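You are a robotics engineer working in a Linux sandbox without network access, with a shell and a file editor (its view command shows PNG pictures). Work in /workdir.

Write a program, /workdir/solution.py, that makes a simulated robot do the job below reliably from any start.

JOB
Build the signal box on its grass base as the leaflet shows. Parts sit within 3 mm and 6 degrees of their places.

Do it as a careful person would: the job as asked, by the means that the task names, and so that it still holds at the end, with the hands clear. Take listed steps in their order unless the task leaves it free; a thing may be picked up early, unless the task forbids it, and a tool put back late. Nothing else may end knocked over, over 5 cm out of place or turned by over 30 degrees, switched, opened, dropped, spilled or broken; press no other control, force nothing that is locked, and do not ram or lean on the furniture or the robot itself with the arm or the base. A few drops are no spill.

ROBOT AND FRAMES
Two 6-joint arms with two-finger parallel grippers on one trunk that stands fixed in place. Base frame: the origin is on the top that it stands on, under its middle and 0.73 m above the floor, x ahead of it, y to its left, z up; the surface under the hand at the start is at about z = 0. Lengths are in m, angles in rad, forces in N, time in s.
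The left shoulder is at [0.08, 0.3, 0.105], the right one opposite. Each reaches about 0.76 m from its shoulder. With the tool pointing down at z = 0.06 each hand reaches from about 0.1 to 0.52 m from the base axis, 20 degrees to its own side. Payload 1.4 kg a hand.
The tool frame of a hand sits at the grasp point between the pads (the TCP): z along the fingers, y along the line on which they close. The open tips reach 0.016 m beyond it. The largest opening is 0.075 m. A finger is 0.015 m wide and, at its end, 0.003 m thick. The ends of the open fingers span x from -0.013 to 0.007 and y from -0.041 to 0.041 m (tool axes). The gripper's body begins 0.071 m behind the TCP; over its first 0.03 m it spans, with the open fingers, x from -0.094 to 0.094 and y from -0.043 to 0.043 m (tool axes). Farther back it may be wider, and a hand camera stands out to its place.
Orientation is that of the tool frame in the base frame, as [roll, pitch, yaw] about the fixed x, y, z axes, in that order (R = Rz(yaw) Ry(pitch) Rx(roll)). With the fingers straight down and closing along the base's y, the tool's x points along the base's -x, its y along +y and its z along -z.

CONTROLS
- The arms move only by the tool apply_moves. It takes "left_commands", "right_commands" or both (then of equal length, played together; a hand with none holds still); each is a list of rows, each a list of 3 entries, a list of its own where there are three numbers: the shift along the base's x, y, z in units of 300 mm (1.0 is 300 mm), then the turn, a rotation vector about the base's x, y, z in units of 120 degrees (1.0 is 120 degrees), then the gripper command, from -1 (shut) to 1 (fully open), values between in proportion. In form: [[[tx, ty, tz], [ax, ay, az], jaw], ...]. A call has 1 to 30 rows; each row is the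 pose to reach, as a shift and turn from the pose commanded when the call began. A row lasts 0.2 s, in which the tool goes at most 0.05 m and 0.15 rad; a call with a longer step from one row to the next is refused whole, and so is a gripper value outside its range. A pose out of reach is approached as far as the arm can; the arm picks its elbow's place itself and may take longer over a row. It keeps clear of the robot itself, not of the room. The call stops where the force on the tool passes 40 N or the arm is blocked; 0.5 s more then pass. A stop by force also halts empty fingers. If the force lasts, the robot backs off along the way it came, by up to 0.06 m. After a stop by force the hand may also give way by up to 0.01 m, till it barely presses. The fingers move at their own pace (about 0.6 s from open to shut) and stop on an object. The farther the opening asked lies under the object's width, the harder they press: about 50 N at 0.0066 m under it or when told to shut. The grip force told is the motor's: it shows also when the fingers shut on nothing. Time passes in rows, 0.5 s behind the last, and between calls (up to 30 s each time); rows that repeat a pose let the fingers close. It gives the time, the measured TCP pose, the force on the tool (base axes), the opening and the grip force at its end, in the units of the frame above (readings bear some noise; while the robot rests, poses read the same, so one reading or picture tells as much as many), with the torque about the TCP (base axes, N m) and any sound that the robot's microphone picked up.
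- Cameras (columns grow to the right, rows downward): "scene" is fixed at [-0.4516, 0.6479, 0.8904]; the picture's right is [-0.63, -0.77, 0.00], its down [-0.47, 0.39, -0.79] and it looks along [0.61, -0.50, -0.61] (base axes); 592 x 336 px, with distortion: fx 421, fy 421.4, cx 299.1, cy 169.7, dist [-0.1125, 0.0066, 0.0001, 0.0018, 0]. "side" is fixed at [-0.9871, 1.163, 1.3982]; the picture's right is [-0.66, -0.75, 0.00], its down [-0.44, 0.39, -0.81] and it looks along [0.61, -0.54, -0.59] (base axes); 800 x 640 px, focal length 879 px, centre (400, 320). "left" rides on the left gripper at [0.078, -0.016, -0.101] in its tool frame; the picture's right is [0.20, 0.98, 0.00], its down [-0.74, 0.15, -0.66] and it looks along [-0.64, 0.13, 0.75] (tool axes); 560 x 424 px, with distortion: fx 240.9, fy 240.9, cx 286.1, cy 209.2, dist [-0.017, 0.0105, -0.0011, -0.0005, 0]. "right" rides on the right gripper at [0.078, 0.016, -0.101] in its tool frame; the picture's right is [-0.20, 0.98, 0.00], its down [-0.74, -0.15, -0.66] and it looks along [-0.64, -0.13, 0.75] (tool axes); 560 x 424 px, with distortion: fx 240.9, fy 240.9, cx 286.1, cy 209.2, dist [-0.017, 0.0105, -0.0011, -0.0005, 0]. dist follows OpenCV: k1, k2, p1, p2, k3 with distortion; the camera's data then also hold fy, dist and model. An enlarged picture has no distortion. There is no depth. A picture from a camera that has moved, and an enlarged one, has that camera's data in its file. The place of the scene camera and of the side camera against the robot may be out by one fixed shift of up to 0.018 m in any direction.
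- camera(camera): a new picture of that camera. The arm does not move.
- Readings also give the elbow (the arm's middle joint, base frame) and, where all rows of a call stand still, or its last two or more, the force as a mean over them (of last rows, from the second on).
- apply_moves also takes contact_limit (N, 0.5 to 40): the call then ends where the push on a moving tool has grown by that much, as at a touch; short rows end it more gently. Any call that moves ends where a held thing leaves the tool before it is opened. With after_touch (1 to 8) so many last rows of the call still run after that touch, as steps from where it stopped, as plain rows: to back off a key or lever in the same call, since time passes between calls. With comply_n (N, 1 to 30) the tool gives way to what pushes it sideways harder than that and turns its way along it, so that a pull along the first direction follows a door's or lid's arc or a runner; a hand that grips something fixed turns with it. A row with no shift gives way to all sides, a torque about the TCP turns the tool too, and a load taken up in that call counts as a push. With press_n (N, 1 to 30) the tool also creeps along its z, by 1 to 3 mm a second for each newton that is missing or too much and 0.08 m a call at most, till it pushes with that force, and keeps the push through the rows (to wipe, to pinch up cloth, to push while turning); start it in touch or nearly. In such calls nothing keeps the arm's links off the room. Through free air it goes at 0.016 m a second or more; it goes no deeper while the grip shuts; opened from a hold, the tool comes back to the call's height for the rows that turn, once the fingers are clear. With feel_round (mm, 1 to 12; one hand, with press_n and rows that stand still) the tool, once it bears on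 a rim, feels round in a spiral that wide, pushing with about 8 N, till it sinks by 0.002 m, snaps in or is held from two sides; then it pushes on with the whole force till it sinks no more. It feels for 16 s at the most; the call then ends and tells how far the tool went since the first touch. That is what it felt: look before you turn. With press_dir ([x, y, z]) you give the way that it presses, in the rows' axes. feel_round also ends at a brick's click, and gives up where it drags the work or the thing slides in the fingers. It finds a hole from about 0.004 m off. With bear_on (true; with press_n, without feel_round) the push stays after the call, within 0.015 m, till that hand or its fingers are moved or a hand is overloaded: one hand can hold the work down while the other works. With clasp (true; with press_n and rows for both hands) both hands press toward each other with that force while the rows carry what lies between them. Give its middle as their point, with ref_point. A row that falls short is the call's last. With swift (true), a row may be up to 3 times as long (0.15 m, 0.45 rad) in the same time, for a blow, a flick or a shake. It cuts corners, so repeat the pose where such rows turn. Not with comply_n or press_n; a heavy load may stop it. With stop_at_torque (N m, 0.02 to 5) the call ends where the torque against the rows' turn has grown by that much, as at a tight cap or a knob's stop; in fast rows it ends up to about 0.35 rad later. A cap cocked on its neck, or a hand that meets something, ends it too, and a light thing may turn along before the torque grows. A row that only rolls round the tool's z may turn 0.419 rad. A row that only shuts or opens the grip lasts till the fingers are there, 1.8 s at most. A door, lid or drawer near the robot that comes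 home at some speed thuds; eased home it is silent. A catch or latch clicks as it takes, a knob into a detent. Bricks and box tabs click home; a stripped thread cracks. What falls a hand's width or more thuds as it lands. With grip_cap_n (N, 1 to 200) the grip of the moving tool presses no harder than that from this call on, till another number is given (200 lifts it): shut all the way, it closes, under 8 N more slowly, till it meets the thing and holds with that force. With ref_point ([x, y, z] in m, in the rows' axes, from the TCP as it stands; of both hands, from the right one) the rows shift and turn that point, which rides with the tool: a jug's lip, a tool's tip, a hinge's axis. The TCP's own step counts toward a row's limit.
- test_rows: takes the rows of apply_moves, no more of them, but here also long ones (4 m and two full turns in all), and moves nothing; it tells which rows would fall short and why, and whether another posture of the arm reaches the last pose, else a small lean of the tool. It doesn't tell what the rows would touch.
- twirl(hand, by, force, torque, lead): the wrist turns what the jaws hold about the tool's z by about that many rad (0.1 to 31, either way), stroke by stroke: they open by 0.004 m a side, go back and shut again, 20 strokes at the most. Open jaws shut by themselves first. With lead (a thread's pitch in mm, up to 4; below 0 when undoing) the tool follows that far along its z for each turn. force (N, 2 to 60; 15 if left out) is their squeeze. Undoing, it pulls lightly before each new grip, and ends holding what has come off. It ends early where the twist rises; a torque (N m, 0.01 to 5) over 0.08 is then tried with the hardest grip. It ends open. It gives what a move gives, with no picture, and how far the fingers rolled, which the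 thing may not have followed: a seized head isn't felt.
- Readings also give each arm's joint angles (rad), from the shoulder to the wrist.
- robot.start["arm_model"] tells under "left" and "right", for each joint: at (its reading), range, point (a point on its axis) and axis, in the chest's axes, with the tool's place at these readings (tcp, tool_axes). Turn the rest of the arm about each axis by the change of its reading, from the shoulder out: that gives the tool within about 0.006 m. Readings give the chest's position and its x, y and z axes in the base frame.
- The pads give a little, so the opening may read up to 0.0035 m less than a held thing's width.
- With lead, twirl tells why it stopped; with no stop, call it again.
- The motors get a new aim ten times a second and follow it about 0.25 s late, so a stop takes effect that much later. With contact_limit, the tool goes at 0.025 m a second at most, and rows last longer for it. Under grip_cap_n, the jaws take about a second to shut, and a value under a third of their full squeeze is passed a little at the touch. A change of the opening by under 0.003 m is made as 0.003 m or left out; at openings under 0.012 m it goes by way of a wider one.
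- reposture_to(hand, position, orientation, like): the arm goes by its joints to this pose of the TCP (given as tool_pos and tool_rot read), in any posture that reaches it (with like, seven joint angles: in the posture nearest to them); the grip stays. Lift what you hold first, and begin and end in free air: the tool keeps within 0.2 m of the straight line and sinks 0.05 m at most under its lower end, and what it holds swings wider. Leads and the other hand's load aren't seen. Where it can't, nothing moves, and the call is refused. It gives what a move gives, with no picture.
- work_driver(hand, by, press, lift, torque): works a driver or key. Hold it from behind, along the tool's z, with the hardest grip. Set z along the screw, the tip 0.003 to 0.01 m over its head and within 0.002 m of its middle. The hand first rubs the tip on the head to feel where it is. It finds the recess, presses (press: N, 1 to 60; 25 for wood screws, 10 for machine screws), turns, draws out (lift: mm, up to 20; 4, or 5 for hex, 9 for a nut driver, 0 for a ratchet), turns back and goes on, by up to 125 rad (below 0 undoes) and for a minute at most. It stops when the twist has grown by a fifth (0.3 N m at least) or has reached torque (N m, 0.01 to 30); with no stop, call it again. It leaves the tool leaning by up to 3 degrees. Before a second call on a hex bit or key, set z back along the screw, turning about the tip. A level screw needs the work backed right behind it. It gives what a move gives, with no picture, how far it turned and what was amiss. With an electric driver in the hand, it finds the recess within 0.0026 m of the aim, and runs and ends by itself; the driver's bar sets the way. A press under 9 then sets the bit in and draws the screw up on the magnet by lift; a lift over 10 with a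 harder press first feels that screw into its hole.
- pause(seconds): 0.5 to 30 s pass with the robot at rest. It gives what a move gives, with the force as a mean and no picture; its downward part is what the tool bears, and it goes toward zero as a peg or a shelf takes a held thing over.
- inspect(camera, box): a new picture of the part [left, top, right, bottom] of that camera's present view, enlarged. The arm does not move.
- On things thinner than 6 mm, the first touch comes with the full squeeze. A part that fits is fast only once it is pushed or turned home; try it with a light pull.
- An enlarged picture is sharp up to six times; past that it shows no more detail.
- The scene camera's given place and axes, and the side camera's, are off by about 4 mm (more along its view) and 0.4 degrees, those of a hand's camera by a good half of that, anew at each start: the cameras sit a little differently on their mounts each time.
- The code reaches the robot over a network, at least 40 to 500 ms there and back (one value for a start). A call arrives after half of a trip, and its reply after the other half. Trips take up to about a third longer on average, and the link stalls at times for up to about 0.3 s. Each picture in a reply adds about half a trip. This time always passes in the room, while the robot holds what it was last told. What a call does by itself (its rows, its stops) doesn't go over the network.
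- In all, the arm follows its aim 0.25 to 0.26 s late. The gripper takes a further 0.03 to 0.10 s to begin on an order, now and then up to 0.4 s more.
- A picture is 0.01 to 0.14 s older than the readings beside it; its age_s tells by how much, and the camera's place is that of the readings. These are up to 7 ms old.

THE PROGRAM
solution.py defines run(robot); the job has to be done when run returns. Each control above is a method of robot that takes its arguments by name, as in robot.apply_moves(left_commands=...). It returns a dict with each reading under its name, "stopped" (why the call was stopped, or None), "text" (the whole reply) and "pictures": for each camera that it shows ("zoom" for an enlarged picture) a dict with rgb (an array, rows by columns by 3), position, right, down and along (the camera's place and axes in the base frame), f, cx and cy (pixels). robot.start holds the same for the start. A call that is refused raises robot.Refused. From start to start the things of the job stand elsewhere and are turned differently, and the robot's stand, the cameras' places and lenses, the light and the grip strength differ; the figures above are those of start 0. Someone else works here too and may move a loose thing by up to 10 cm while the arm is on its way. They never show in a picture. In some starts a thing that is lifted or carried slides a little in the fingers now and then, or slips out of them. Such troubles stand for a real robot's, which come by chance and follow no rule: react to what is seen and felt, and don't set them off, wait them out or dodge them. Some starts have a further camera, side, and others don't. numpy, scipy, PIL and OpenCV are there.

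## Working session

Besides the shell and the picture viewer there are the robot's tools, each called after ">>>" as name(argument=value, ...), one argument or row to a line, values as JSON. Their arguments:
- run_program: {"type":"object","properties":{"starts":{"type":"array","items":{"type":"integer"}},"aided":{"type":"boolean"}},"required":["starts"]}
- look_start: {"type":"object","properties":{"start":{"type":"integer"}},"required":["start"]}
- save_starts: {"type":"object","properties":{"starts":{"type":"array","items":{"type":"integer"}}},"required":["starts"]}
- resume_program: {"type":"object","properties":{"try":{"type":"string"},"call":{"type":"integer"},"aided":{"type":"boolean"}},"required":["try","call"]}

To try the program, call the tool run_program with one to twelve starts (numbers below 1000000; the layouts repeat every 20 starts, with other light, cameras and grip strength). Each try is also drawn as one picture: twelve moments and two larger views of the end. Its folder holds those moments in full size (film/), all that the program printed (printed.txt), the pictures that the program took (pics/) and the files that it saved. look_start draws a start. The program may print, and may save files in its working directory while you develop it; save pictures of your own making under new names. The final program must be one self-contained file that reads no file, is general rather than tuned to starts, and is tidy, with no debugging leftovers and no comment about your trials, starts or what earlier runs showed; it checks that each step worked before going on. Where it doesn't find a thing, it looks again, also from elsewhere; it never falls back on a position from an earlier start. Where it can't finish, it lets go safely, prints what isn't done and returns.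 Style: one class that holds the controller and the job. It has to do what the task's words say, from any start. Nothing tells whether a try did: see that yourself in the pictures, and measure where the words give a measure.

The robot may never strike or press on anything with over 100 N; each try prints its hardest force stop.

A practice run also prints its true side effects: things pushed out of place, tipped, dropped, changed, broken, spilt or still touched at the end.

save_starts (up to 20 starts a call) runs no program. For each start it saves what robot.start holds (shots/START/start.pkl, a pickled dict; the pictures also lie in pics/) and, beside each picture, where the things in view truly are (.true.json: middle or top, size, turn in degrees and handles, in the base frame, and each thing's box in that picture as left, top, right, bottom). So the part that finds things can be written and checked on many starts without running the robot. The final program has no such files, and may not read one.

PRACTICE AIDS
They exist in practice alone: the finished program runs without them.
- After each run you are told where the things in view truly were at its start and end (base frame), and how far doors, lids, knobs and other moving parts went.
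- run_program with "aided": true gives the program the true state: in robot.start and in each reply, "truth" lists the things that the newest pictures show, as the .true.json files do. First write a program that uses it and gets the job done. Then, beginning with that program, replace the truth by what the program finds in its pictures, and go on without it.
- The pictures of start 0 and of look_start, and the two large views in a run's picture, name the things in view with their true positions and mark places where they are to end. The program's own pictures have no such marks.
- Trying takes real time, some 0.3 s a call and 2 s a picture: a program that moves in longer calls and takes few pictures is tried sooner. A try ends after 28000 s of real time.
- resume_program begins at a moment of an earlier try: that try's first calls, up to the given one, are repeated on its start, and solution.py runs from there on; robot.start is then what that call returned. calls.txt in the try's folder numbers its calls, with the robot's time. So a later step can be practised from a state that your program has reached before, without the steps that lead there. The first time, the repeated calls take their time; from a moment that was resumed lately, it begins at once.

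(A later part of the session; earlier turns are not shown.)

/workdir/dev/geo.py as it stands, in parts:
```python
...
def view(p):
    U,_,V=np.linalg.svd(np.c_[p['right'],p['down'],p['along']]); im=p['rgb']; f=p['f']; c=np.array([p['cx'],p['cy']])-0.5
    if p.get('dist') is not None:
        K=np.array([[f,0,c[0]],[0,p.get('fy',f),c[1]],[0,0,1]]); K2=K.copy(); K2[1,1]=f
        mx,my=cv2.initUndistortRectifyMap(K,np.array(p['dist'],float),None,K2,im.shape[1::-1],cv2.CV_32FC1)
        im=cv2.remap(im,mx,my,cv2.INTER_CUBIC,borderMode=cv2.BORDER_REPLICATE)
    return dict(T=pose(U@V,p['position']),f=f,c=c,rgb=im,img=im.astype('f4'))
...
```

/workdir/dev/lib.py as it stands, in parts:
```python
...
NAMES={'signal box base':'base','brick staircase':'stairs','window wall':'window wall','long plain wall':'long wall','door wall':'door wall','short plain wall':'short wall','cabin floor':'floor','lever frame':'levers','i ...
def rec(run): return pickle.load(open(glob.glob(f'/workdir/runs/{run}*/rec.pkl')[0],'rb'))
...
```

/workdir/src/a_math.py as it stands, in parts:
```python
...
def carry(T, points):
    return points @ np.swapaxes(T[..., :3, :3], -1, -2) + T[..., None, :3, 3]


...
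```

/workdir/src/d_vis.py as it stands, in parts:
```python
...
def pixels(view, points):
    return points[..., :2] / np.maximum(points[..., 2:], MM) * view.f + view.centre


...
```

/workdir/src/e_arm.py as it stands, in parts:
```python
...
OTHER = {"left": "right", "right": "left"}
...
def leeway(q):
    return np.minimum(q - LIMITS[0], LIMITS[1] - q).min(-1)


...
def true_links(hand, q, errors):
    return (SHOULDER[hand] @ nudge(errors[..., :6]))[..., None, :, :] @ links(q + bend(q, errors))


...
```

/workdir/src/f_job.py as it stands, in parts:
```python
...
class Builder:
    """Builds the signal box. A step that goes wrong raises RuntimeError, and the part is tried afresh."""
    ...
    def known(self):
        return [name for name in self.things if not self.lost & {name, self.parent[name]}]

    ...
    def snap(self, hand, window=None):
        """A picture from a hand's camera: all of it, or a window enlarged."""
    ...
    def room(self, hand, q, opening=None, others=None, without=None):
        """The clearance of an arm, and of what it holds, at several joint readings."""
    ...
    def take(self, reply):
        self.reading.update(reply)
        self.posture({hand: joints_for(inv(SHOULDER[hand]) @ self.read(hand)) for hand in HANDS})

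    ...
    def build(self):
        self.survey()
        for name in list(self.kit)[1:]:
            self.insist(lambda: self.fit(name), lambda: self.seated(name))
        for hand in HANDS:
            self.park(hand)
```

>>> run_program(
  starts=[41,44,45,46,47,49,50,51,53,54,55,57],
  aided=true,
)

```text
start 41: the program ran to its end; ended at 301 s after 107 calls; force stops 0; side effects: none; picture: runs/018_start41/film.png
truly, at the start (base frame, m): signal box base middle [0.282, 0.075, 0.035], turned -5.0 degrees; brick staircase middle [0.354, -0.253, 0.047], turned -90.0 degrees; window wall middle [0.339, 0.437, 0.035], turned -90.0 degrees; long plain wall middle [0.392, 0.437, 0.035], turned -90.0 degrees; door wall middle [0.364, 0.343, 0.035], turned 0.0 degrees; short plain wall middle [0.364, 0.293, 0.035], turned 0.0 degrees; cabin floor middle [0.212, 0.427, 0.025], turned -87.0 degrees; lever frame middle [0.262, 0.307, 0.023], turned -96.0 degrees; iron stove middle [0.105, 0.356, 0.017], turned 1.0 degrees; glazed cabin middle [0.346, -0.106, 0.03], turned 141.0 degrees; slate roof middle [0.202, -0.089, 0.028], turned 90.0 degrees; brick chimney middle [0.45, -0.269, 0.019], turned 180.0 degrees; water butt middle [0.138, -0.195, 0.021], turned 64.0 degrees; signal box roof board middle [0.284, -0.165, 0.013], turned -90.0 degrees; signal box wall board middle [0.284, 0.385, 0.013], turned -90.0 degrees; green plug middle [0.214, 0.854, 0.007], turned -90.0 degrees
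truly, at the end (base frame, m): signal box base middle [0.282, 0.075, 0.035], turned -5.0 degrees; brick staircase middle [0.354, -0.253, 0.047], turned -90.0 degrees; window wall middle [0.339, 0.437, 0.035], turned -90.0 degrees; long plain wall middle [0.392, 0.437, 0.035], turned -90.0 degrees; door wall middle [0.364, 0.343, 0.035], turned 0.0 degrees; short plain wall middle [0.364, 0.293, 0.035], turned 0.0 degrees; cabin floor middle [0.212, 0.427, 0.025], turned -87.0 degrees; lever frame middle [0.262, 0.307, 0.023], turned -96.0 degrees; iron stove middle [0.105, 0.356, 0.017], turned 1.0 degrees; glazed cabin middle [0.346, -0.106, 0.03], turned 141.0 degrees; slate roof middle [0.202, -0.089, 0.028], turned 90.0 degrees; brick chimney middle [0.45, -0.269, 0.019], turned 180.0 degrees; water butt middle [0.138, -0.195, 0.021], turned 64.0 degrees; signal box roof board middle [0.284, -0.165, 0.013], turned -90.0 degrees; signal box wall board middle [0.284, 0.385, 0.013], turned -90.0 degrees; signal box leaflet middle [0.565, 0.139, 0.133], turned -92.0 degrees
    self.park(OTHER[hand])
  File "solution.py", line 1196, in park
    self.travel(hand, rest)
  File "solution.py", line 1137, in travel
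    raise RuntimeError(f"the {hand} arm has no free way")
RuntimeError: the right arm has no free way

cpu 129 seated 0 worst (np.float64(397.8), 85, 0, 'window wall') [(np.float64(262.1), 0, 0, 'butt'), (np.float64(312.3), 85, 0, 'stairs'), (np.float64(224.6), 85, 0, 'short wall'), (np.float64(347.8), 85, 0, 'long wall'), (np.float64(296.9), 85, 0, 'door wall'), (np.float64(397.8), 85, 0, 'window wall'), (np.float64(363.3), 82, 0, 'floor'), (np.float64(353.3), 0, 0, 'stove'), (np.float64(258.1), 89, 0, 'levers'), (np.float64(203.0), 146, 0, 'cabin'), (np.float64(210.5), 95, 0, 'roof'), (np.float64(391.1), 5, 0, 'chimney')] ['the right arm has no free way']

start 44: the program ran to its end; ended at 1148 s after 485 calls; force stops 0; side effects: none; picture: runs/018_start44/film.png
truly, at the start (base frame, m): signal box base middle [0.287, -0.056, 0.035], turned 10.0 degrees; brick staircase middle [0.375, -0.43, 0.047], turned -100.0 degrees; window wall middle [0.389, 0.287, 0.035], turned -90.0 degrees; long plain wall middle [0.442, 0.287, 0.035], turned -90.0 degrees; door wall middle [0.414, 0.193, 0.035], turned 0.0 degrees; short plain wall middle [0.414, 0.143, 0.035], turned 0.0 degrees; cabin floor middle [0.262, 0.277, 0.025], turned -87.0 degrees; lever frame middle [0.312, 0.157, 0.023], turned -96.0 degrees; iron stove middle [0.161, 0.18, 0.017], turned 177.0 degrees; glazed cabin middle [0.394, -0.343, 0.03], turned -161.0 degrees; slate roof middle [0.246, -0.248, 0.028], turned -172.0 degrees; brick chimney middle [0.398, -0.24, 0.027], turned -142.0 degrees; water butt middle [0.181, -0.417, 0.021], turned -14.0 degrees; signal box roof board middle [0.321, -0.331, 0.013], turned -100.0 degrees; signal box wall board middle [0.334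, 0.235, 0.013], turned -90.0 degrees; signal box leaflet middle [0.622, -0.043, 0.133], turned -90.0 degrees
truly, at the end (base frame, m): signal box base middle [0.287, -0.056, 0.035], turned 10.0 degrees; brick staircase middle [0.367, -0.051, 0.055], turned 10.0 degrees; window wall middle [0.293, -0.086, 0.043], turned 10.0 degrees; long plain wall middle [0.283, -0.025, 0.043], turned 10.0 degrees; door wall middle [0.234, -0.066, 0.043], turned -80.0 degrees; short plain wall middle [0.342, -0.046, 0.043], turned -81.0 degrees; cabin floor middle [0.288, -0.056, 0.082], turned 10.0 degrees; lever frame middle [0.283, -0.075, 0.093], turned 10.0 degrees; iron stove middle [0.321, -0.036, 0.095], turned 149.0 degrees; glazed cabin middle [0.287, -0.056, 0.096], turned 10.0 degrees; slate roof middle [0.287, -0.056, 0.133], turned 10.0 degrees; brick chimney middle [0.322, -0.049, 0.158], turned -170.0 degrees; water butt middle [0.211, -0.092, 0.029], turned 142.0 degrees; signal box roof board middle [0.321, -0.331, 0.013], turned -100.0 degrees; signal box wall board middle [0.334, 0.235, 0.013], turned -90.0 degrees; signal box leaflet middle [0.622, -0.043, 0.133], turned -90.0 degrees
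cpu 153 seated 12 worst (np.float64(1.6), 0, 0, 'door wall') [] []

start 45: the program ran to its end; ended at 1388 s after 589 calls; force stops 0; side effects: none; picture: runs/018_start45/film.png
truly, at the start (base frame, m): signal box base middle [0.332, -0.047, 0.035], turned 156.0 degrees; brick staircase middle [0.402, -0.403, 0.047], turned -91.0 degrees; window wall middle [0.389, 0.287, 0.035], turned -90.0 degrees; long plain wall middle [0.442, 0.287, 0.035], turned -90.0 degrees; door wall middle [0.414, 0.193, 0.035], turned 0.0 degrees; short plain wall middle [0.414, 0.143, 0.035], turned 0.0 degrees; cabin floor middle [0.262, 0.277, 0.025], turned -87.0 degrees; lever frame middle [0.312, 0.157, 0.023], turned -96.0 degrees; iron stove middle [0.234, 0.155, 0.025], turned -90.0 degrees; glazed cabin middle [0.405, -0.234, 0.03], turned -39.0 degrees; slate roof middle [0.245, -0.258, 0.028], turned 5.0 degrees; brick chimney middle [0.364, -0.47, 0.007], turned 132.0 degrees; water butt middle [0.198, -0.392, 0.021], turned 148.0 degrees; signal box wall board middle [0.334, 0.235, 0.013], turned -90.0 degrees; signal box roof board middle [0.333, -0.314, 0.013], turned -91.0 degrees; signal box leaflet middle [0.618, 0.048, 0.133], turned -94.0 degrees
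truly, at the end (base frame, m): signal box base middle [0.332, -0.047, 0.035], turned 156.0 degrees; brick staircase middle [0.264, -0.007, 0.055], turned 156.0 degrees; window wall middle [0.346, -0.018, 0.043], turned -24.0 degrees; long plain wall middle [0.32, -0.075, 0.043], turned -24.0 degrees; door wall middle [0.383, -0.069, 0.043], turned -114.0 degrees; short plain wall middle [0.282, -0.024, 0.043], turned -114.0 degrees; cabin floor middle [0.333, -0.046, 0.082], turned 156.0 degrees; lever frame middle [0.347, -0.034, 0.093], turned -25.0 degrees; iron stove middle [0.295, -0.044, 0.095], turned -96.0 degrees; glazed cabin middle [0.333, -0.046, 0.096], turned 156.0 degrees; slate roof middle [0.334, -0.046, 0.133], turned 156.0 degrees; brick chimney middle [0.3, -0.032, 0.158], turned -115.0 degrees; water butt middle [0.417, -0.059, 0.029], turned 21.0 degrees; signal box roof board middle [0.333, -0.314, 0.013], turned -91.0 degrees; signal box wall board middle [0.334, 0.235, 0.013], turned -90.0 degrees; signal box leaflet middle [0.618, 0.048, 0.133], turned -94.0 degrees
cpu 179 seated 11 worst (np.float64(2.2), 0, 0, 'roof') [] ['the left arm has no free way', 'the left arm has no free way', 'the left arm has no free way']

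start 46: the program ran to its end; ended at 130 s after 56 calls; force stops 0; side effects: none; picture: runs/018_start46/film.png
truly, at the start (base frame, m): signal box base middle [0.248, 0.103, 0.035], turned -72.0 degrees; brick staircase middle [0.403, -0.263, 0.047], turned -87.0 degrees; window wall middle [0.393, 0.44, 0.035], turned -92.0 degrees; long plain wall middle [0.446, 0.439, 0.035], turned -92.0 degrees; door wall middle [0.416, 0.346, 0.035], turned -2.0 degrees; short plain wall middle [0.414, 0.296, 0.035], turned -2.0 degrees; cabin floor middle [0.266, 0.434, 0.025], turned -89.0 degrees; lever frame middle [0.313, 0.313, 0.023], turned -98.0 degrees; iron stove middle [0.235, 0.313, 0.025], turned -92.0 degrees; glazed cabin middle [0.43, -0.095, 0.03], turned -88.0 degrees; slate roof middle [0.254, -0.144, 0.028], turned -83.0 degrees; brick chimney middle [0.355, -0.323, 0.007], turned -14.0 degrees; water butt middle [0.15, -0.226, 0.01], turned 149.0 degrees; signal box wall board middle [0.337, 0.39, 0.013], turned -92.0 degrees; signal box roof board middle [0.328, -0.179, 0.013], turned -87.0 degrees; signal box leaflet middle [0.615, 0.121, 0.133], turned -92.0 degrees
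truly, at the end (base frame, m): signal box base middle [0.248, 0.103, 0.035], turned -72.0 degrees; brick staircase middle [0.403, -0.263, 0.047], turned -87.0 degrees; window wall middle [0.393, 0.44, 0.035], turned -92.0 degrees; long plain wall middle [0.446, 0.439, 0.035], turned -92.0 degrees; door wall middle [0.416, 0.346, 0.035], turned -2.0 degrees; short plain wall middle [0.414, 0.296, 0.035], turned -2.0 degrees; cabin floor middle [0.266, 0.434, 0.025], turned -89.0 degrees; lever frame middle [0.313, 0.313, 0.023], turned -98.0 degrees; iron stove middle [0.235, 0.313, 0.025], turned -92.0 degrees; glazed cabin middle [0.43, -0.095, 0.03], turned -88.0 degrees; slate roof middle [0.254, -0.144, 0.028], turned -83.0 degrees; brick chimney middle [0.355, -0.323, 0.007], turned -14.0 degrees; water butt middle [0.15, -0.226, 0.01], turned 149.0 degrees; signal box wall board middle [0.337, 0.39, 0.013], turned -92.0 degrees; signal box roof board middle [0.328, -0.179, 0.013], turned -87.0 degrees; signal box leaflet middle [0.615, 0.121, 0.133], turned -92.0 degrees
    self.scout(hand, middle, half)
  File "solution.py", line 1160, in scout
    self.travel(hand, q[merit.argmax()])
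  File "solution.py", line 1137, in travel
    raise RuntimeError(f"the {hand} arm has no free way")
RuntimeError: the right arm has no free way

cpu 92 seated 0 worst (np.float64(430.7), 32, 90, 'chimney') [(np.float64(404.4), 0, 90, 'butt'), (np.float64(319.3), 15, 0, 'stairs'), (np.float64(287.4), 20, 0, 'short wall'), (np.float64(367.2), 20, 0, 'long wall'), (np.float64(265.6), 20, 0, 'door wall'), (np.float64(388.4), 20, 0, 'window wall'), (np.float64(336.3), 17, 0, 'floor'), (np.float64(252.6), 0, 0, 'stove'), (np.float64(234.5), 26, 0, 'levers'), (np.float64(276.9), 16, 0, 'cabin'), (np.float64(268.5), 11, 0, 'roof'), (np.float64(430.7), 32, 90, 'chimney')] ['the right arm has no free way']

start 47: the program ran to its end; ended at 164 s after 64 calls; force stops 0; side effects: none; picture: runs/018_start47/film.png
truly, at the start (base frame, m): signal box base middle [0.267, -0.133, 0.035], turned -111.0 degrees; brick staircase middle [0.404, -0.503, 0.047], turned -90.0 degrees; window wall middle [0.389, 0.187, 0.035], turned -90.0 degrees; long plain wall middle [0.442, 0.187, 0.035], turned -90.0 degrees; door wall middle [0.414, 0.093, 0.035], turned 0.0 degrees; short plain wall middle [0.414, 0.043, 0.035], turned 0.0 degrees; cabin floor middle [0.262, 0.177, 0.025], turned -87.0 degrees; lever frame middle [0.312, 0.057, 0.023], turned -96.0 degrees; iron stove middle [0.154, 0.136, 0.017], turned 90.0 degrees; glazed cabin middle [0.414, -0.424, 0.03], turned -5.0 degrees; slate roof middle [0.244, -0.468, 0.028], turned -107.0 degrees; brick chimney middle [0.393, -0.259, 0.007], turned -20.0 degrees; water butt middle [0.106, -0.468, 0.013], turned 88.0 degrees; signal box roof board middle [0.334, -0.415, 0.013], turned -90.0 degrees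; signal box wall board middle [0.334, 0.135, 0.013], turned -90.0 degrees; signal box leaflet middle [0.621, -0.171, 0.133], turned -91.0 degrees
truly, at the end (base frame, m): signal box base middle [0.267, -0.133, 0.035], turned -111.0 degrees; brick staircase middle [0.404, -0.503, 0.047], turned -90.0 degrees; window wall middle [0.389, 0.187, 0.035], turned -90.0 degrees; long plain wall middle [0.442, 0.187, 0.035], turned -90.0 degrees; door wall middle [0.414, 0.093, 0.035], turned 0.0 degrees; short plain wall middle [0.414, 0.043, 0.035], turned 0.0 degrees; cabin floor middle [0.262, 0.177, 0.025], turned -87.0 degrees; lever frame middle [0.312, 0.057, 0.023], turned -96.0 degrees; iron stove middle [0.154, 0.136, 0.017], turned 90.0 degrees; glazed cabin middle [0.414, -0.424, 0.03], turned -5.0 degrees; slate roof middle [0.244, -0.468, 0.028], turned -107.0 degrees; brick chimney middle [0.393, -0.259, 0.007], turned -20.0 degrees; water butt middle [0.106, -0.468, 0.013], turned 88.0 degrees; signal box wall board middle [0.334, 0.135, 0.013], turned -90.0 degrees; yellow plug middle [0.348, 0.598, 0.007], turned -90.0 degrees; green plug middle [0.264, 0.604, 0.007], turned -90.0 degrees
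    self.park(OTHER[hand])
  File "solution.py", line 1196, in park
    self.travel(hand, rest)
  File "solution.py", line 1137, in travel
    raise RuntimeError(f"the {hand} arm has no free way")
RuntimeError: the right arm has no free way

cpu 89 seated 0 worst (np.float64(453.4), 0, 0, 'butt') [(np.float64(453.4), 0, 0, 'butt'), (np.float64(345.9), 21, 0, 'stairs'), (np.float64(282.5), 21, 0, 'short wall'), (np.float64(362.0), 21, 0, 'long wall'), (np.float64(215.8), 21, 0, 'door wall'), (np.float64(343.9), 21, 0, 'window wall'), (np.float64(315.1), 24, 0, 'floor'), (np.float64(336.9), 0, 0, 'stove'), (np.float64(198.5), 15, 0, 'levers'), (np.float64(332.6), 106, 0, 'cabin'), (np.float64(351.8), 4, 0, 'roof'), (np.float64(225.0), 1, 90, 'chimney')] ['the right arm has no free way']

start 49: the program ran to its end; ended at 1015 s after 394 calls; force stops 0; side effects: none; picture: runs/018_start49/film.png
truly, at the start (base frame, m): signal box base middle [0.315, 0.061, 0.035], turned -170.0 degrees; brick staircase middle [0.404, -0.303, 0.047], turned -90.0 degrees; window wall middle [0.385, 0.395, 0.035], turned -88.0 degrees; long plain wall middle [0.438, 0.396, 0.035], turned -88.0 degrees; door wall middle [0.413, 0.302, 0.035], turned 2.0 degrees; short plain wall middle [0.415, 0.252, 0.035], turned 2.0 degrees; cabin floor middle [0.259, 0.381, 0.025], turned -85.0 degrees; lever frame middle [0.313, 0.262, 0.023], turned -94.0 degrees; iron stove middle [0.235, 0.258, 0.025], turned -88.0 degrees; glazed cabin middle [0.409, -0.173, 0.03], turned -93.0 degrees; slate roof middle [0.279, -0.205, 0.028], turned 6.0 degrees; brick chimney middle [0.353, -0.374, 0.007], turned -47.0 degrees; water butt middle [0.256, -0.329, 0.021], turned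 88.0 degrees; signal box wall board middle [0.332, 0.341, 0.013], turned -88.0 degrees; signal box roof board middle [0.334, -0.215, 0.013], turned -90.0 degrees; signal box leaflet middle [0.613, 0.058, 0.133], turned -88.0 degrees
truly, at the end (base frame, m): signal box base middle [0.315, 0.061, 0.035], turned -170.0 degrees; brick staircase middle [0.236, 0.056, 0.055], turned -170.0 degrees; window wall middle [0.31, 0.092, 0.043], turned 11.0 degrees; long plain wall middle [0.321, 0.03, 0.043], turned 10.0 degrees; door wall middle [0.37, 0.071, 0.043], turned -79.0 degrees; short plain wall middle [0.261, 0.052, 0.043], turned -80.0 degrees; cabin floor middle [0.315, 0.061, 0.082], turned -170.0 degrees; lever frame middle [0.319, 0.078, 0.093], turned -170.0 degrees; iron stove middle [0.282, 0.041, 0.095], turned 90.0 degrees; glazed cabin middle [0.409, -0.173, 0.03], turned -93.0 degrees; slate roof middle [0.279, -0.205, 0.028], turned 6.0 degrees; brick chimney middle [0.353, -0.374, 0.007], turned -47.0 degrees; water butt middle [0.391, 0.098, 0.029], turned 30.0 degrees; signal box wall board middle [0.332, 0.341, 0.013], turned -88.0 degrees; signal box roof board middle [0.334, -0.215, 0.013], turned -90.0 degrees; signal box leaflet middle [0.613, 0.058, 0.133], turned -88.0 degrees
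    self.approach(hand, tool(), lift, name)
  File "solution.py", line 1364, in approach
    self.travel(hand, self.solve(hand, raised(tool, self.ceiling(hand, tool, max(lift, 0.07)))))
  File "solution.py", line 1137, in travel
    raise RuntimeError(f"the {hand} arm has no free way")
RuntimeError: the right arm has no free way

cpu 159 seated 9 worst (np.float64(460.5), 33, 90, 'chimney') [(np.float64(260.7), 77, 0, 'cabin'), (np.float64(288.2), 176, 0, 'roof'), (np.float64(460.5), 33, 90, 'chimney')] ['the right arm has no free way', 'the right arm has no free way', 'the right arm has no free way', 'the right arm has no free way', 'the right arm has no free way', 'the right arm has no free way', 'the right arm has no free way', 'the right arm has no free way']

start 50: the program ran to its end; ended at 1034 s after 467 calls; force stops 0; side effects: none; picture: runs/018_start50/film.png
truly, at the start (base frame, m): signal box base middle [0.282, -0.028, 0.035], turned -161.0 degrees; brick staircase middle [0.404, -0.403, 0.047], turned -90.0 degrees; window wall middle [0.389, 0.287, 0.035], turned -90.0 degrees; long plain wall middle [0.442, 0.287, 0.035], turned -90.0 degrees; door wall middle [0.414, 0.193, 0.035], turned 0.0 degrees; short plain wall middle [0.414, 0.143, 0.035], turned 0.0 degrees; cabin floor middle [0.262, 0.277, 0.025], turned -87.0 degrees; lever frame middle [0.312, 0.157, 0.023], turned -96.0 degrees; iron stove middle [0.153, 0.152, 0.017], turned -92.0 degrees; glazed cabin middle [0.409, -0.273, 0.03], turned -93.0 degrees; slate roof middle [0.26, -0.373, 0.028], turned 45.0 degrees; brick chimney middle [0.392, -0.171, 0.007], turned -30.0 degrees; water butt middle [0.166, -0.242, 0.013], turned -23.0 degrees; signal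 box roof board middle [0.334, -0.315, 0.013], turned -90.0 degrees; signal box wall board middle [0.334, 0.235, 0.013], turned -90.0 degrees; signal box leaflet middle [0.618, -0.131, 0.133], turned -93.0 degrees
truly, at the end (base frame, m): signal box base middle [0.282, -0.028, 0.035], turned -161.0 degrees; brick staircase middle [0.205, -0.046, 0.055], turned -161.0 degrees; window wall middle [0.272, 0.001, 0.043], turned -161.0 degrees; long plain wall middle [0.293, -0.058, 0.043], turned 19.0 degrees; short plain wall middle [0.23, -0.046, 0.043], turned -71.0 degrees; cabin floor middle [0.282, -0.028, 0.082], turned -161.0 degrees; lever frame middle [0.284, -0.01, 0.093], turned -161.0 degrees; iron stove middle [0.253, -0.053, 0.095], turned -114.0 degrees; glazed cabin middle [0.283, -0.028, 0.096], turned -161.0 degrees; slate roof middle [0.283, -0.028, 0.133], turned -161.0 degrees; brick chimney middle [0.249, -0.04, 0.158], turned 19.0 degrees; water butt middle [0.352, 0.02, 0.029], turned -35.0 degrees; signal box roof board middle [0.334, -0.315, 0.013], turned -90.0 degrees; signal box wall board middle [0.334, 0.235, 0.013], turned -90.0 degrees; signal box leaflet middle [0.618, -0.131, 0.133], turned -93.0 degrees; yellow plug middle [0.348, 0.698, 0.007], turned -90.0 degrees
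cpu 162 seated 12 worst (np.float64(1.4), 0, 0, 'stairs') [] []

start 51: the program ran to its end; ended at 1151 s after 531 calls; force stops 0; side effects: none; picture: runs/018_start51/film.png
truly, at the start (base frame, m): signal box base middle [0.36, 0.032, 0.035], turned 161.0 degrees; brick staircase middle [0.404, -0.311, 0.047], turned -90.0 degrees; window wall middle [0.389, 0.387, 0.035], turned -90.0 degrees; long plain wall middle [0.442, 0.387, 0.035], turned -90.0 degrees; door wall middle [0.414, 0.293, 0.035], turned 0.0 degrees; short plain wall middle [0.414, 0.243, 0.035], turned 0.0 degrees; cabin floor middle [0.262, 0.377, 0.025], turned -87.0 degrees; lever frame middle [0.312, 0.257, 0.023], turned -96.0 degrees; iron stove middle [0.29, 0.184, 0.017], turned 2.0 degrees; glazed cabin middle [0.383, -0.164, 0.03], turned 99.0 degrees; slate roof middle [0.243, -0.202, 0.028], turned 59.0 degrees; brick chimney middle [0.307, -0.368, 0.007], turned -51.0 degrees; water butt middle [0.108, -0.15, 0.013], turned -8.0 degrees; signal box wall board middle [0.334, 0.335, 0.013], turned -90.0 degrees; signal box roof board middle [0.334, -0.222, 0.013], turned -90.0 degrees; signal box leaflet middle [0.628, -0.003, 0.133], turned -91.0 degrees
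truly, at the end (base frame, m): signal box base middle [0.36, 0.032, 0.035], turned 161.0 degrees; brick staircase middle [0.288, 0.066, 0.055], turned 161.0 degrees; window wall middle [0.371, 0.061, 0.043], turned -19.0 degrees; long plain wall middle [0.35, 0.002, 0.043], turned 161.0 degrees; door wall middle [0.413, 0.014, 0.043], turned -109.0 degrees; short plain wall middle [0.309, 0.05, 0.043], turned -109.0 degrees; cabin floor middle [0.361, 0.032, 0.082], turned 160.0 degrees; lever frame middle [0.374, 0.045, 0.093], turned -19.0 degrees; iron stove middle [0.322, 0.031, 0.095], turned 177.0 degrees; glazed cabin middle [0.361, 0.033, 0.096], turned 160.0 degrees; slate roof middle [0.36, 0.032, 0.133], turned 160.0 degrees; brick chimney middle [0.326, 0.044, 0.158], turned -110.0 degrees; water butt middle [0.445, 0.026, 0.029], turned 175.0 degrees; signal box wall board middle [0.334, 0.335, 0.013], turned -90.0 degrees; signal box roof board middle [0.334, -0.222, 0.013], turned -90.0 degrees
cpu 171 seated 10 worst (np.float64(1.4), 1, 0, 'cabin') [] ['the butt has slipped out of the fingers', 'the chimney has slipped out of the fingers']

start 53: the program ran to its end; ended at 406 s after 171 calls; force stops 0; side effects: sb back is still touched; picture: runs/018_start53/film.png
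truly, at the start (base frame, m): signal box base middle [0.354, 0.165, 0.035], turned -90.0 degrees; brick staircase middle [0.404, -0.203, 0.047], turned -90.0 degrees; window wall middle [0.384, 0.496, 0.035], turned -86.0 degrees; long plain wall middle [0.437, 0.499, 0.035], turned -86.0 degrees; door wall middle [0.415, 0.404, 0.035], turned 4.0 degrees; short plain wall middle [0.418, 0.354, 0.035], turned 4.0 degrees; cabin floor middle [0.258, 0.478, 0.025], turned -83.0 degrees; lever frame middle [0.316, 0.361, 0.023], turned -92.0 degrees; iron stove middle [0.238, 0.354, 0.025], turned -86.0 degrees; glazed cabin middle [0.43, -0.08, 0.03], turned 97.0 degrees; slate roof middle [0.28, -0.103, 0.028], turned 6.0 degrees; brick chimney middle [0.501, -0.183, 0.019], turned 98.0 degrees; water butt middle [0.124, -0.185, 0.013], turned 7.0 degrees; signal box wall board middle [0.333, 0.44, 0.013], turned -86.0 degrees; signal box roof board middle [0.334, -0.115, 0.013], turned -90.0 degrees; signal box leaflet middle [0.619, 0.127, 0.133], turned -92.0 degrees
truly, at the end (base frame, m): signal box base middle [0.354, 0.165, 0.035], turned -90.0 degrees; brick staircase middle [0.345, 0.085, 0.055], turned -90.0 degrees; window wall middle [0.384, 0.496, 0.035], turned -86.0 degrees; long plain wall middle [0.375, 0.11, 0.117], turned -178.0 degrees; door wall middle [0.415, 0.404, 0.035], turned 4.0 degrees; short plain wall middle [0.418, 0.354, 0.035], turned 4.0 degrees; cabin floor middle [0.258, 0.478, 0.025], turned -83.0 degrees; lever frame middle [0.316, 0.361, 0.023], turned -92.0 degrees; iron stove middle [0.238, 0.354, 0.025], turned -86.0 degrees; glazed cabin middle [0.43, -0.08, 0.03], turned 97.0 degrees; slate roof middle [0.28,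 -0.103, 0.028], turned 6.0 degrees; brick chimney middle [0.501, -0.183, 0.019], turned 98.0 degrees; water butt middle [0.332, 0.247, 0.029], turned 84.0 degrees; signal box leaflet middle [0.619, 0.127, 0.133], turned -92.0 degrees; signal box roof board middle [0.334, -0.115, 0.013], turned -90.0 degrees; signal box wall board middle [0.333, 0.44, 0.013], turned -86.0 degrees
    self.station(hand, name, goal())
  File "solution.py", line 1347, in station
    self.travel(watcher, q[free[np.argmax(merits)]])
  File "solution.py", line 1137, in travel
    raise RuntimeError(f"the {hand} arm has no free way")
RuntimeError: the right arm has no free way

cpu 118 seated 2 worst (np.float64(371.9), 8, 0, 'chimney') [(np.float64(252.8), 4, 0, 'short wall'), (np.float64(92.8), 88, 2, 'long wall'), (np.float64(193.6), 4, 0, 'door wall'), (np.float64(336.7), 4, 0, 'window wall'), (np.float64(332.2), 7, 0, 'floor'), (np.float64(269.0), 0, 0, 'stove'), (np.float64(201.7), 2, 0, 'levers'), (np.float64(264.9), 173, 0, 'cabin'), (np.float64(297.2), 96, 0, 'roof'), (np.float64(371.9), 8, 0, 'chimney')] ['the fingers missed the butt', 'the right arm has no free way', 'the right arm has no free way', 'the right arm has no free way', 'the right arm has no free way', 'the right arm has no free way', 'the right arm has no free way', 'the right arm has no free way', 'the right arm has no free way']

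start 54: the program ran to its end; ended at 996 s after 449 calls; force stops 0; side effects: none; picture: runs/018_start54/film.png
truly, at the start (base frame, m): signal box base middle [0.267, -0.052, 0.035], turned -131.0 degrees; brick staircase middle [0.404, -0.403, 0.047], turned -90.0 degrees; window wall middle [0.387, 0.302, 0.035], turned -89.0 degrees; long plain wall middle [0.44, 0.303, 0.035], turned -89.0 degrees; door wall middle [0.414, 0.208, 0.035], turned 1.0 degrees; short plain wall middle [0.415, 0.158, 0.035], turned 1.0 degrees; cabin floor middle [0.26, 0.29, 0.025], turned -86.0 degrees; lever frame middle [0.312, 0.171, 0.023], turned -95.0 degrees; iron stove middle [0.234, 0.167, 0.025], turned -89.0 degrees; glazed cabin middle [0.405, -0.305, 0.03], turned -115.0 degrees; slate roof middle [0.262, -0.275, 0.028], turned -86.0 degrees; brick chimney middle [0.337, -0.436, 0.027], turned -115.0 degrees; water butt middle [0.183, -0.408, 0.021], turned 72.0 degrees; signal box roof board middle [0.334, -0.315, 0.013], turned -90.0 degrees; signal box wall board middle [0.333, 0.249, 0.013], turned -89.0 degrees; signal box leaflet middle [0.613, -0.036, 0.133], turned -89.0 degrees
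truly, at the end (base frame, m): signal box base middle [0.267, -0.052, 0.035], turned -131.0 degrees; brick staircase middle [0.209, -0.106, 0.055], turned -131.0 degrees; window wall middle [0.244, -0.031, 0.043], turned 49.0 degrees; long plain wall middle [0.29, -0.073, 0.043], turned 49.0 degrees; door wall middle [0.304, -0.01, 0.043], turned -41.0 degrees; short plain wall middle [0.231, -0.093, 0.043], turned -42.0 degrees; cabin floor middle [0.267, -0.051, 0.082], turned -131.0 degrees; lever frame middle [0.26, -0.034, 0.093], turned 49.0 degrees; iron stove middle [0.254, -0.088, 0.095], turned 113.0 degrees; glazed cabin middle [0.267, -0.052, 0.096], turned -131.0 degrees; slate roof middle [0.266, -0.052, 0.133], turned -131.0 degrees; brick chimney middle [0.242, -0.079, 0.158], turned -132.0 degrees; water butt middle [0.305, 0.025, 0.029], turned 78.0 degrees; signal box roof board middle [0.334, -0.315, 0.013], turned -90.0 degrees; signal box wall board middle [0.333, 0.249, 0.013], turned -89.0 degrees; yellow plug middle [0.348, 0.698, 0.007], turned -90.0 degrees
cpu 161 seated 12 worst (np.float64(1.4), 1, 0, 'chimney') [] ['the left arm has no free way']

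start 55: the program ran to its end; ended at 166 s after 66 calls; force stops 0; side effects: none; picture: runs/018_start55/film.png
truly, at the start (base frame, m): signal box base middle [0.372, 0.066, 0.035], turned 81.0 degrees; brick staircase middle [0.401, -0.319, 0.047], turned -90.0 degrees; window wall middle [0.389, 0.387, 0.035], turned -90.0 degrees; long plain wall middle [0.442, 0.387, 0.035], turned -90.0 degrees; door wall middle [0.414, 0.293, 0.035], turned 0.0 degrees; short plain wall middle [0.414, 0.243, 0.035], turned 0.0 degrees; cabin floor middle [0.262, 0.377, 0.025], turned -87.0 degrees; lever frame middle [0.312, 0.257, 0.023], turned -96.0 degrees; iron stove middle [0.156, 0.271, 0.017], turned 0.0 degrees; glazed cabin middle [0.407, -0.189, 0.03], turned -93.0 degrees; slate roof middle [0.273, -0.163, 0.028], turned 58.0 degrees; brick chimney middle [0.495, -0.289, 0.019], turned 91.0 degrees; water butt middle [0.151, -0.224, 0.01], turned -89.0 degrees; signal box wall board middle [0.334, 0.335, 0.013], turned -90.0 degrees; signal box roof board middle [0.331, -0.231, 0.013], turned -90.0 degrees; signal box leaflet middle [0.61, 0.086, 0.133], turned -88.0 degrees
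truly, at the end (base frame, m): signal box base middle [0.372, 0.066, 0.035], turned 81.0 degrees; brick staircase middle [0.401, -0.319, 0.047], turned -90.0 degrees; window wall middle [0.389, 0.387, 0.035], turned -90.0 degrees; long plain wall middle [0.442, 0.387, 0.035], turned -90.0 degrees; door wall middle [0.414, 0.293, 0.035], turned 0.0 degrees; short plain wall middle [0.414, 0.243, 0.035], turned 0.0 degrees; cabin floor middle [0.262, 0.377, 0.025], turned -87.0 degrees; lever frame middle [0.312, 0.257, 0.023], turned -96.0 degrees; iron stove middle [0.156, 0.271, 0.017], turned 0.0 degrees; glazed cabin middle [0.407, -0.189, 0.03], turned -93.0 degrees; slate roof middle [0.273, -0.163, 0.028], turned 58.0 degrees; brick chimney middle [0.495, -0.289, 0.019], turned 91.0 degrees; water butt middle [0.151, -0.224, 0.01], turned -89.0 degrees; signal box roof board middle [0.331, -0.231, 0.013], turned -90.0 degrees; signal box wall board middle [0.334, 0.335, 0.013], turned -90.0 degrees; signal box leaflet middle [0.61, 0.086, 0.133], turned -88.0 degrees
    self.park(OTHER[hand])
  File "solution.py", line 1196, in park
    self.travel(hand, rest)
  File "solution.py", line 1137, in travel
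    raise RuntimeError(f"the {hand} arm has no free way")
RuntimeError: the right arm has no free way

cpu 94 seated 0 worst (np.float64(462.4), 171, 0, 'stairs') [(np.float64(308.7), 0, 90, 'butt'), (np.float64(462.4), 171, 0, 'stairs'), (np.float64(126.9), 9, 0, 'short wall'), (np.float64(331.9), 9, 0, 'long wall'), (np.float64(286.4), 9, 0, 'door wall'), (np.float64(326.3), 9, 0, 'window wall'), (np.float64(334.7), 168, 0, 'floor'), (np.float64(277.7), 0, 0, 'stove'), (np.float64(226.3), 3, 0, 'levers'), (np.float64(265.7), 174, 0, 'cabin'), (np.float64(270.7), 23, 0, 'roof'), (np.float64(430.8), 10, 0, 'chimney')] ['the right arm has no free way']

start 57: the program ran to its end; ended at 131 s after 56 calls; force stops 0; side effects: none; picture: runs/018_start57/film.png
truly, at the start (base frame, m): signal box base middle [0.369, 0.175, 0.035], turned 178.0 degrees; brick staircase middle [0.41, -0.202, 0.047], turned -89.0 degrees; window wall middle [0.389, 0.49, 0.035], turned -93.0 degrees; long plain wall middle [0.442, 0.488, 0.035], turned -93.0 degrees; door wall middle [0.41, 0.395, 0.035], turned -3.0 degrees; short plain wall middle [0.408, 0.345, 0.035], turned -3.0 degrees; cabin floor middle [0.262, 0.486, 0.025], turned -90.0 degrees; lever frame middle [0.306, 0.364, 0.023], turned -99.0 degrees; iron stove middle [0.228, 0.366, 0.025], turned -93.0 degrees; glazed cabin middle [0.416, -0.003, 0.03], turned -7.0 degrees; slate roof middle [0.261, -0.135, 0.028], turned -109.0 degrees; brick chimney middle [0.425, -0.259, 0.007], turned -159.0 degrees; water butt middle [0.228, -0.29, 0.013], turned 170.0 degrees; signal box wall board middle [0.332, 0.441, 0.013], turned -93.0 degrees; signal box roof board middle [0.338, -0.115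, 0.013], turned -89.0 degrees; signal box leaflet middle [0.622, 0.143, 0.133], turned -87.0 degrees
truly, at the end (base frame, m): signal box base middle [0.369, 0.175, 0.035], turned 178.0 degrees; brick staircase middle [0.41, -0.202, 0.047], turned -89.0 degrees; window wall middle [0.389, 0.49, 0.035], turned -93.0 degrees; long plain wall middle [0.442, 0.488, 0.035], turned -93.0 degrees; door wall middle [0.41, 0.395, 0.035], turned -3.0 degrees; short plain wall middle [0.408, 0.345, 0.035], turned -3.0 degrees; cabin floor middle [0.262, 0.486, 0.025], turned -90.0 degrees; lever frame middle [0.306, 0.364, 0.023], turned -99.0 degrees; iron stove middle [0.228, 0.366, 0.025], turned -93.0 degrees; glazed cabin middle [0.416, -0.003, 0.03], turned -7.0 degrees; slate roof middle [0.261, -0.135, 0.028], turned -109.0 degrees; brick chimney middle [0.425, -0.259, 0.007], turned -159.0 degrees; water butt middle [0.228, -0.29, 0.013], turned 170.0 degrees; signal box wall board middle [0.332, 0.441, 0.013], turned -93.0 degrees; signal box roof board middle [0.338, -0.115, 0.013], turned -89.0 degrees; signal box leaflet middle [0.622, 0.143, 0.133], turned -87.0 degrees
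    self.scout(hand, middle, half)
  File "solution.py", line 1160, in scout
    self.travel(hand, q[merit.argmax()])
  File "solution.py", line 1137, in travel
    raise RuntimeError(f"the {hand} arm has no free way")
RuntimeError: the right arm has no free way

cpu 90 seated 0 worst (np.float64(534.0), 0, 0, 'butt') [(np.float64(534.0), 0, 0, 'butt'), (np.float64(407.1), 93, 0, 'stairs'), (np.float64(192.9), 89, 0, 'short wall'), (np.float64(352.3), 89, 0, 'long wall'), (np.float64(222.5), 89, 0, 'door wall'), (np.float64(284.4), 89, 0, 'window wall'), (np.float64(333.7), 92, 0, 'floor'), (np.float64(239.4), 0, 0, 'stove'), (np.float64(199.3), 83, 0, 'levers'), (np.float64(195.6), 175, 0, 'cabin'), (np.float64(344.7), 73, 0, 'roof'), (np.float64(469.8), 23, 90, 'chimney')] ['the right arm has no free way']
```

```bash
cd /workdir && for s in 41 46 47 55 57 53; do echo "== $s"; grep -E "search|seek|panel|!!|refind" runs/018_start$s/log.txt | cut -c1-90 | awk '$2!="search" || $(NF>6?0:0)!=""' | python3 -c "
import sys,re
for l in sys.stdin:
    m=re.match(r'(\d+) search (.*?) ([\d.]+) (.*)',l)
    if m:
        e=[float(x) for x in re.findall(r'-?\d+\.?',m[4])]
        if float(m[3])>.62 and e and max(map(abs,e))<25: continue
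    print(l.strip())
" | head -14; done
```

```text
== 41
55 panel leaflet [9. -6.] -1
55 search butt 0.6 [-1. 1. -1. -3.]
55 search stove 0.35 [237. -513. 2. -1.]
55 > seek
63 search stove 0.39 [295. -468. -3. -3.]
71 search stove 0.43 [298. -472. -3. 2.]
86 search stove 0.48 [294. -468. -4. 4.]
93 search stove 0.32 [199. -479. -3. -7.]
99 search stove 0.38 [298. -469. -5. -1.]
106 !! the right arm has no free way
== 46
55 panel leaflet [15. -2.] -2
55 search cabin 0.08 [-8. -417. 10. -88.]
55 > seek
55 !! the right arm has no free way
== 47
55 panel leaflet [1. -5.] 1
55 search roof 0.13 [49. 980. -8. -78.]
55 search cabin 0.07 [-120. 917. 8. 2.]
55 search floor 0.52 [-2. -8. 0. 10.]
55 search stairs 0.22 [12. 561. -27. -84.]
55 search butt 0.09 [92. -53. 15. 3.]
55 > seek
63 !! the right arm has no free way
== 55
57 panel leaflet [9. 7.] 1
57 search floor 0.56 [0. 12. -0. 13.]
57 search chimney 0.3 [9. 9. 2. -36.]
57 > seek
65 !! the right arm has no free way
== 57
55 panel leaflet [5. -0.] 0
55 search cabin 0.03 [32. -485. -7. -173.]
55 > seek
55 !! the right arm has no free way
== 53
57 panel leaflet [15. 2.] 0
57 search short wall 0.89 [30. 147. 1. -85.]
57 > seek
57 panel wall board [10. 5.] 0
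57 panel roof board [15. 2.] 0
67 !! the fingers missed the butt
128 !! the right arm has no free way
146 !! the right arm has no free way
150 !! the right arm has no free way
154 !! the right arm has no free way
158 !! the right arm has no free way
162 !! the right arm has no free way
166 !! the right arm has no free way
170 !! the right arm has no free way
```

```bash
cd /workdir && for s in 45 49 51 54; do echo "== $s"; grep -B4 -A3 -E "!!" runs/018_start$s/log.txt | cut -c1-150 | head -24; done
```

```text
== 45
217 > fit long wall
217 == fit long wall
217 plan long wall left cost 0.4 seat [2. 0. 39.] dir [-0.26 0. -0.97] w 0.005 0.1s
217 > pick long wall
218 !! the left arm has no free way
218 > recover
219 reach z 189.3 [1.6 -2.1 1.1] F [-0.3 1.5 -2.1] op 44.9
219 > fit long wall
219 == fit long wall
219 plan long wall left cost 0.5 seat [2. 0. 39.] dir [-0.26 0. -0.97] w 0.005 0.0s
219 > pick long wall
219 !! the left arm has no free way
219 > recover
220 reach z 196.3 [1.6 -4.5 -1.7] F [1. -1.4 0.9] op 44.9
220 > fit long wall
--
227 reach z 47.1 [-0.4 0.2 0.4] F [1.9 0.4 0.2] op 18.9
229 reach z 87.3 [2.8 -0.3 -2.2] F [0.7 0.5 -2.] op 4.0
229 plan long wall left cost 0.2 seat [-2. -0. 39.] dir [0.26 0. -0.97] w 0.005 0.0s
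229 > put long wall
229 !! the left arm has no free way
229 > recover
230 reach z 145.1 [-1. 0.1 2.5] F [-1.5 0. -0.9] op 4.0
230 > fit long wall
== 49
391 > fit cabin
391 == fit cabin
391 plan cabin right cost 0.7 seat [2. 36. 41.] dir [-0.26 0. -0.97] w 0.004 0.3s
391 > pick cabin
392 !! the right arm has no free way
392 > recover
393 reach z 212.1 [-0.5 0.6 1.1] F [-0.4 -0.5 -1.1] op 44.0
393 > fit cabin
393 == fit cabin
393 plan cabin right cost 0.9 seat [2. 36. 40.] dir [-0.38 0. -0.92] w 0.004 0.0s
393 > pick cabin
393 !! the right arm has no free way
393 > recover
393 > fit cabin
393 == fit cabin
393 plan cabin right cost 1.2 seat [3. 36. 45.] dir [-0.26 0. -0.97] w 0.004 0.0s
393 > pick cabin
393 !! the right arm has no free way
393 > recover
393 > fit cabin
393 == fit cabin
393 plan cabin right cost 0.8 seat [2. 36. 41.] dir [-0.26 0. -0.97] w 0.004 0.0s
393 > pick cabin
393 !! the right arm has no free way
== 51
63 reach z 28.6 [-0.2 0.1 2.2] F [-0.4 -1. 0.7] op 33.0
65 reach z 70.9 [0.2 -2.5 -1.9] F [0. 1.6 -0.2] op 18.4
65 plan butt left cost 0.4 seat [1. 1. 27.] dir [-0.09 -0.09 -0.99] w 0.0194 0.0s
65 > put butt
66 !! the butt has slipped out of the fingers
66 > recover
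66 > refind butt
66 > seek
--
463 reach z 20.6 [-1.3 -0.6 -1.1] F [-1. 0.5 0.7] op 28.3
465 reach z 59.2 [1. -0. -2.1] F [0.1 -0.7 -0.6] op 12.9
465 plan chimney right cost 7.3 seat [-0. 11. 21.] dir [-0. -1. -0.] w 0.014 0.0s
465 > put chimney
466 !! the chimney has slipped out of the fingers
466 > recover
467 reach z 134.9 [0.5 -0.4 -2.3] F [0.3 0. -0.8] op 0.0
467 > refind chimney
== 54
163 reach z 55.4 [-0.2 -0.4 -0.6] F [-0.2 0.2 1.9] op 18.9
165 reach z 94.3 [-0.3 -0.7 -4.] F [0.4 -0.1 -1.3] op 4.2
165 plan long wall left cost 0.9 seat [-0. 0. 46.] dir [-0.26 -0.01 -0.97] w 0.005 0.0s
165 > put long wall
165 !! the left arm has no free way
165 > recover
166 reach z 150.3 [0.7 -0.4 2.8] F [-0.5 -0.3 -0.5] op 4.2
166 > fit long wall
```

```bash
cd /workdir && df -h . | tail -1; du -sh runs; ls -la runs/018_start4[14]/rec.pkl; cat > dev/rp.py <<'EOF'
from lib import *
class Done(Exception): pass
class Replay:
    class Refused(Exception): pass
    def __init__(s,run):
        s.R=rec(run); s.start=s.R['start']; s.i=0; s.stop=len(s.R['log'])
    def __getattr__(s,name):
        def call(**k):
            if s.i>=s.stop: raise Done()
            n,kk,r=s.R['log'][s.i]
            if n!=name: raise Done('diverged at %d'%s.i)
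            s.i+=1; return r
        return call
def surveyed(run):
    """a builder with the views of the recorded first survey"""
    r=Replay(run); b=Builder(r); log=r.R['log']; n0=0
    first=int([l for l in open(glob.glob(f'/workdir/runs/{run}*/log.txt')[0]) if 'search' in l][0].split()[0])
    while r.i<first:
        n,k,rep=log[r.i]
        if n=='apply_moves': r.i+=1; b.take(rep)
        else: b.views.append(b.snap(k['camera'],k.get('box')))
    tr={}
    for rep in [r.start]+[x[2] for x in log[:first]]:
        for t in rep.get('truth',[]):
            if t['name'] in NAMES: tr[NAMES[t['name']]]=t
    return b,tr
def draw(b,view,scene=None,scale=1):
    im=view.image.clip(0,255).astype('u1').copy()
    for shape,T in scene or []:
        p=carry(T,shape.probes); p=p[p[:,2]>.02]
        for x,y in pixels(view,p): 
            if 0<=x<view.size[0] and 0<=y<view.size[1]: im[int(y),int(x)]=(255,0,255)
    return cv2.resize(im,None,fx=scale,fy=scale,interpolation=cv2.INTER_AREA)
EOF
cat > dev/t26.py <<'EOF'
from rp import *
run=sys.argv[1]; r=Replay(run); b=Builder(r)
tv=b.travel
def travel(hand,goal):
    try: return tv(hand,goal)
    except RuntimeError:
        start=b.q[hand]; print(r.i,hand,start,goal,b.room(hand,np.array([start,goal])),b.ground,b.front,b.sides,b.q[OTHER[hand]])
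        path=np.linspace(start,goal,12); print(b.room(hand,path)*1000); print(true_links(hand,path,b.errors[hand])[:,-1,:3,3].T)
        print(leeway(np.array([start,goal])),b.known()); raise Done()
b.travel=travel
try: b.build()
except Done as e: print('done',e)
EOF
cd dev; export OMP_NUM_THREADS=1; (python3 t26.py 018_start46 2>&1 | tail -12 > /tmp/a & python3 t26.py 018_start55 2>&1 | tail -12 > /tmp/b; wait); cat /tmp/a /tmp/b
```

```text
/dev/vda        252G  6.9G   75G   9% /
4.3G	runs
-rw-r--r-- 1 agent agent  46935362 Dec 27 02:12 runs/018_start41/rec.pkl
-rw-r--r-- 1 agent agent 148292167 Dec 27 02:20 runs/018_start44/rec.pkl
55 right [-0.1  -0.44  1.6   1.28 -0.    0.  ] [ 0.59  0.21  1.57  1.29 -0.99 -1.81] [-0.02  0.03] 0.09 0.5 (-0.38, 0.65) [ 0.1  -0.45  1.6   1.3   0.01 -0.02]
[-19.46 -20.08 -19.45 -12.95 -16.87 -18.91 -11.15   7.13  24.9   33.83  44.52  33.71]
[[ 0.32  0.33  0.33  0.34  0.35  0.37  0.38  0.39  0.4   0.42  0.43  0.44]
 [-0.33 -0.33 -0.34 -0.34 -0.34 -0.34 -0.33 -0.33 -0.31 -0.29 -0.27 -0.25]
 [ 0.23  0.22  0.21  0.2   0.2   0.2   0.19  0.19  0.19  0.19  0.19  0.18]]
[0.5  0.25] ['base', 'butt', 'stairs', 'short wall', 'long wall', 'door wall', 'window wall', 'floor', 'stove', 'levers', 'roof', 'chimney', 'leaflet']
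done 
65 right [ 0.21  0.22  1.25  1.66 -0.54  1.84] [-0.1  -0.45  1.6   1.3   0.    0.  ] [ 0.03 -0.02] 0.09 0.5 (-0.38, 0.65) [ 0.08 -0.46  1.61  1.3   0.02 -0.02]
[ 26.64  21.63  17.47  13.16   1.38  -8.53 -16.35 -21.9  -25.06 -25.74 -23.9  -19.54]
[[ 0.41  0.4   0.39  0.38  0.38  0.37  0.36  0.35  0.34  0.33  0.33  0.32]
 [-0.27 -0.27 -0.27 -0.28 -0.28 -0.28 -0.29 -0.29 -0.3  -0.31 -0.31 -0.32]
 [ 0.15  0.16  0.17  0.18  0.19  0.2   0.2   0.21  0.22  0.23  0.24  0.24]]
[0.11 0.48] ['base', 'butt', 'stairs', 'short wall', 'long wall', 'door wall', 'window wall', 'floor', 'stove', 'levers', 'cabin', 'roof', 'leaflet']
done 
```

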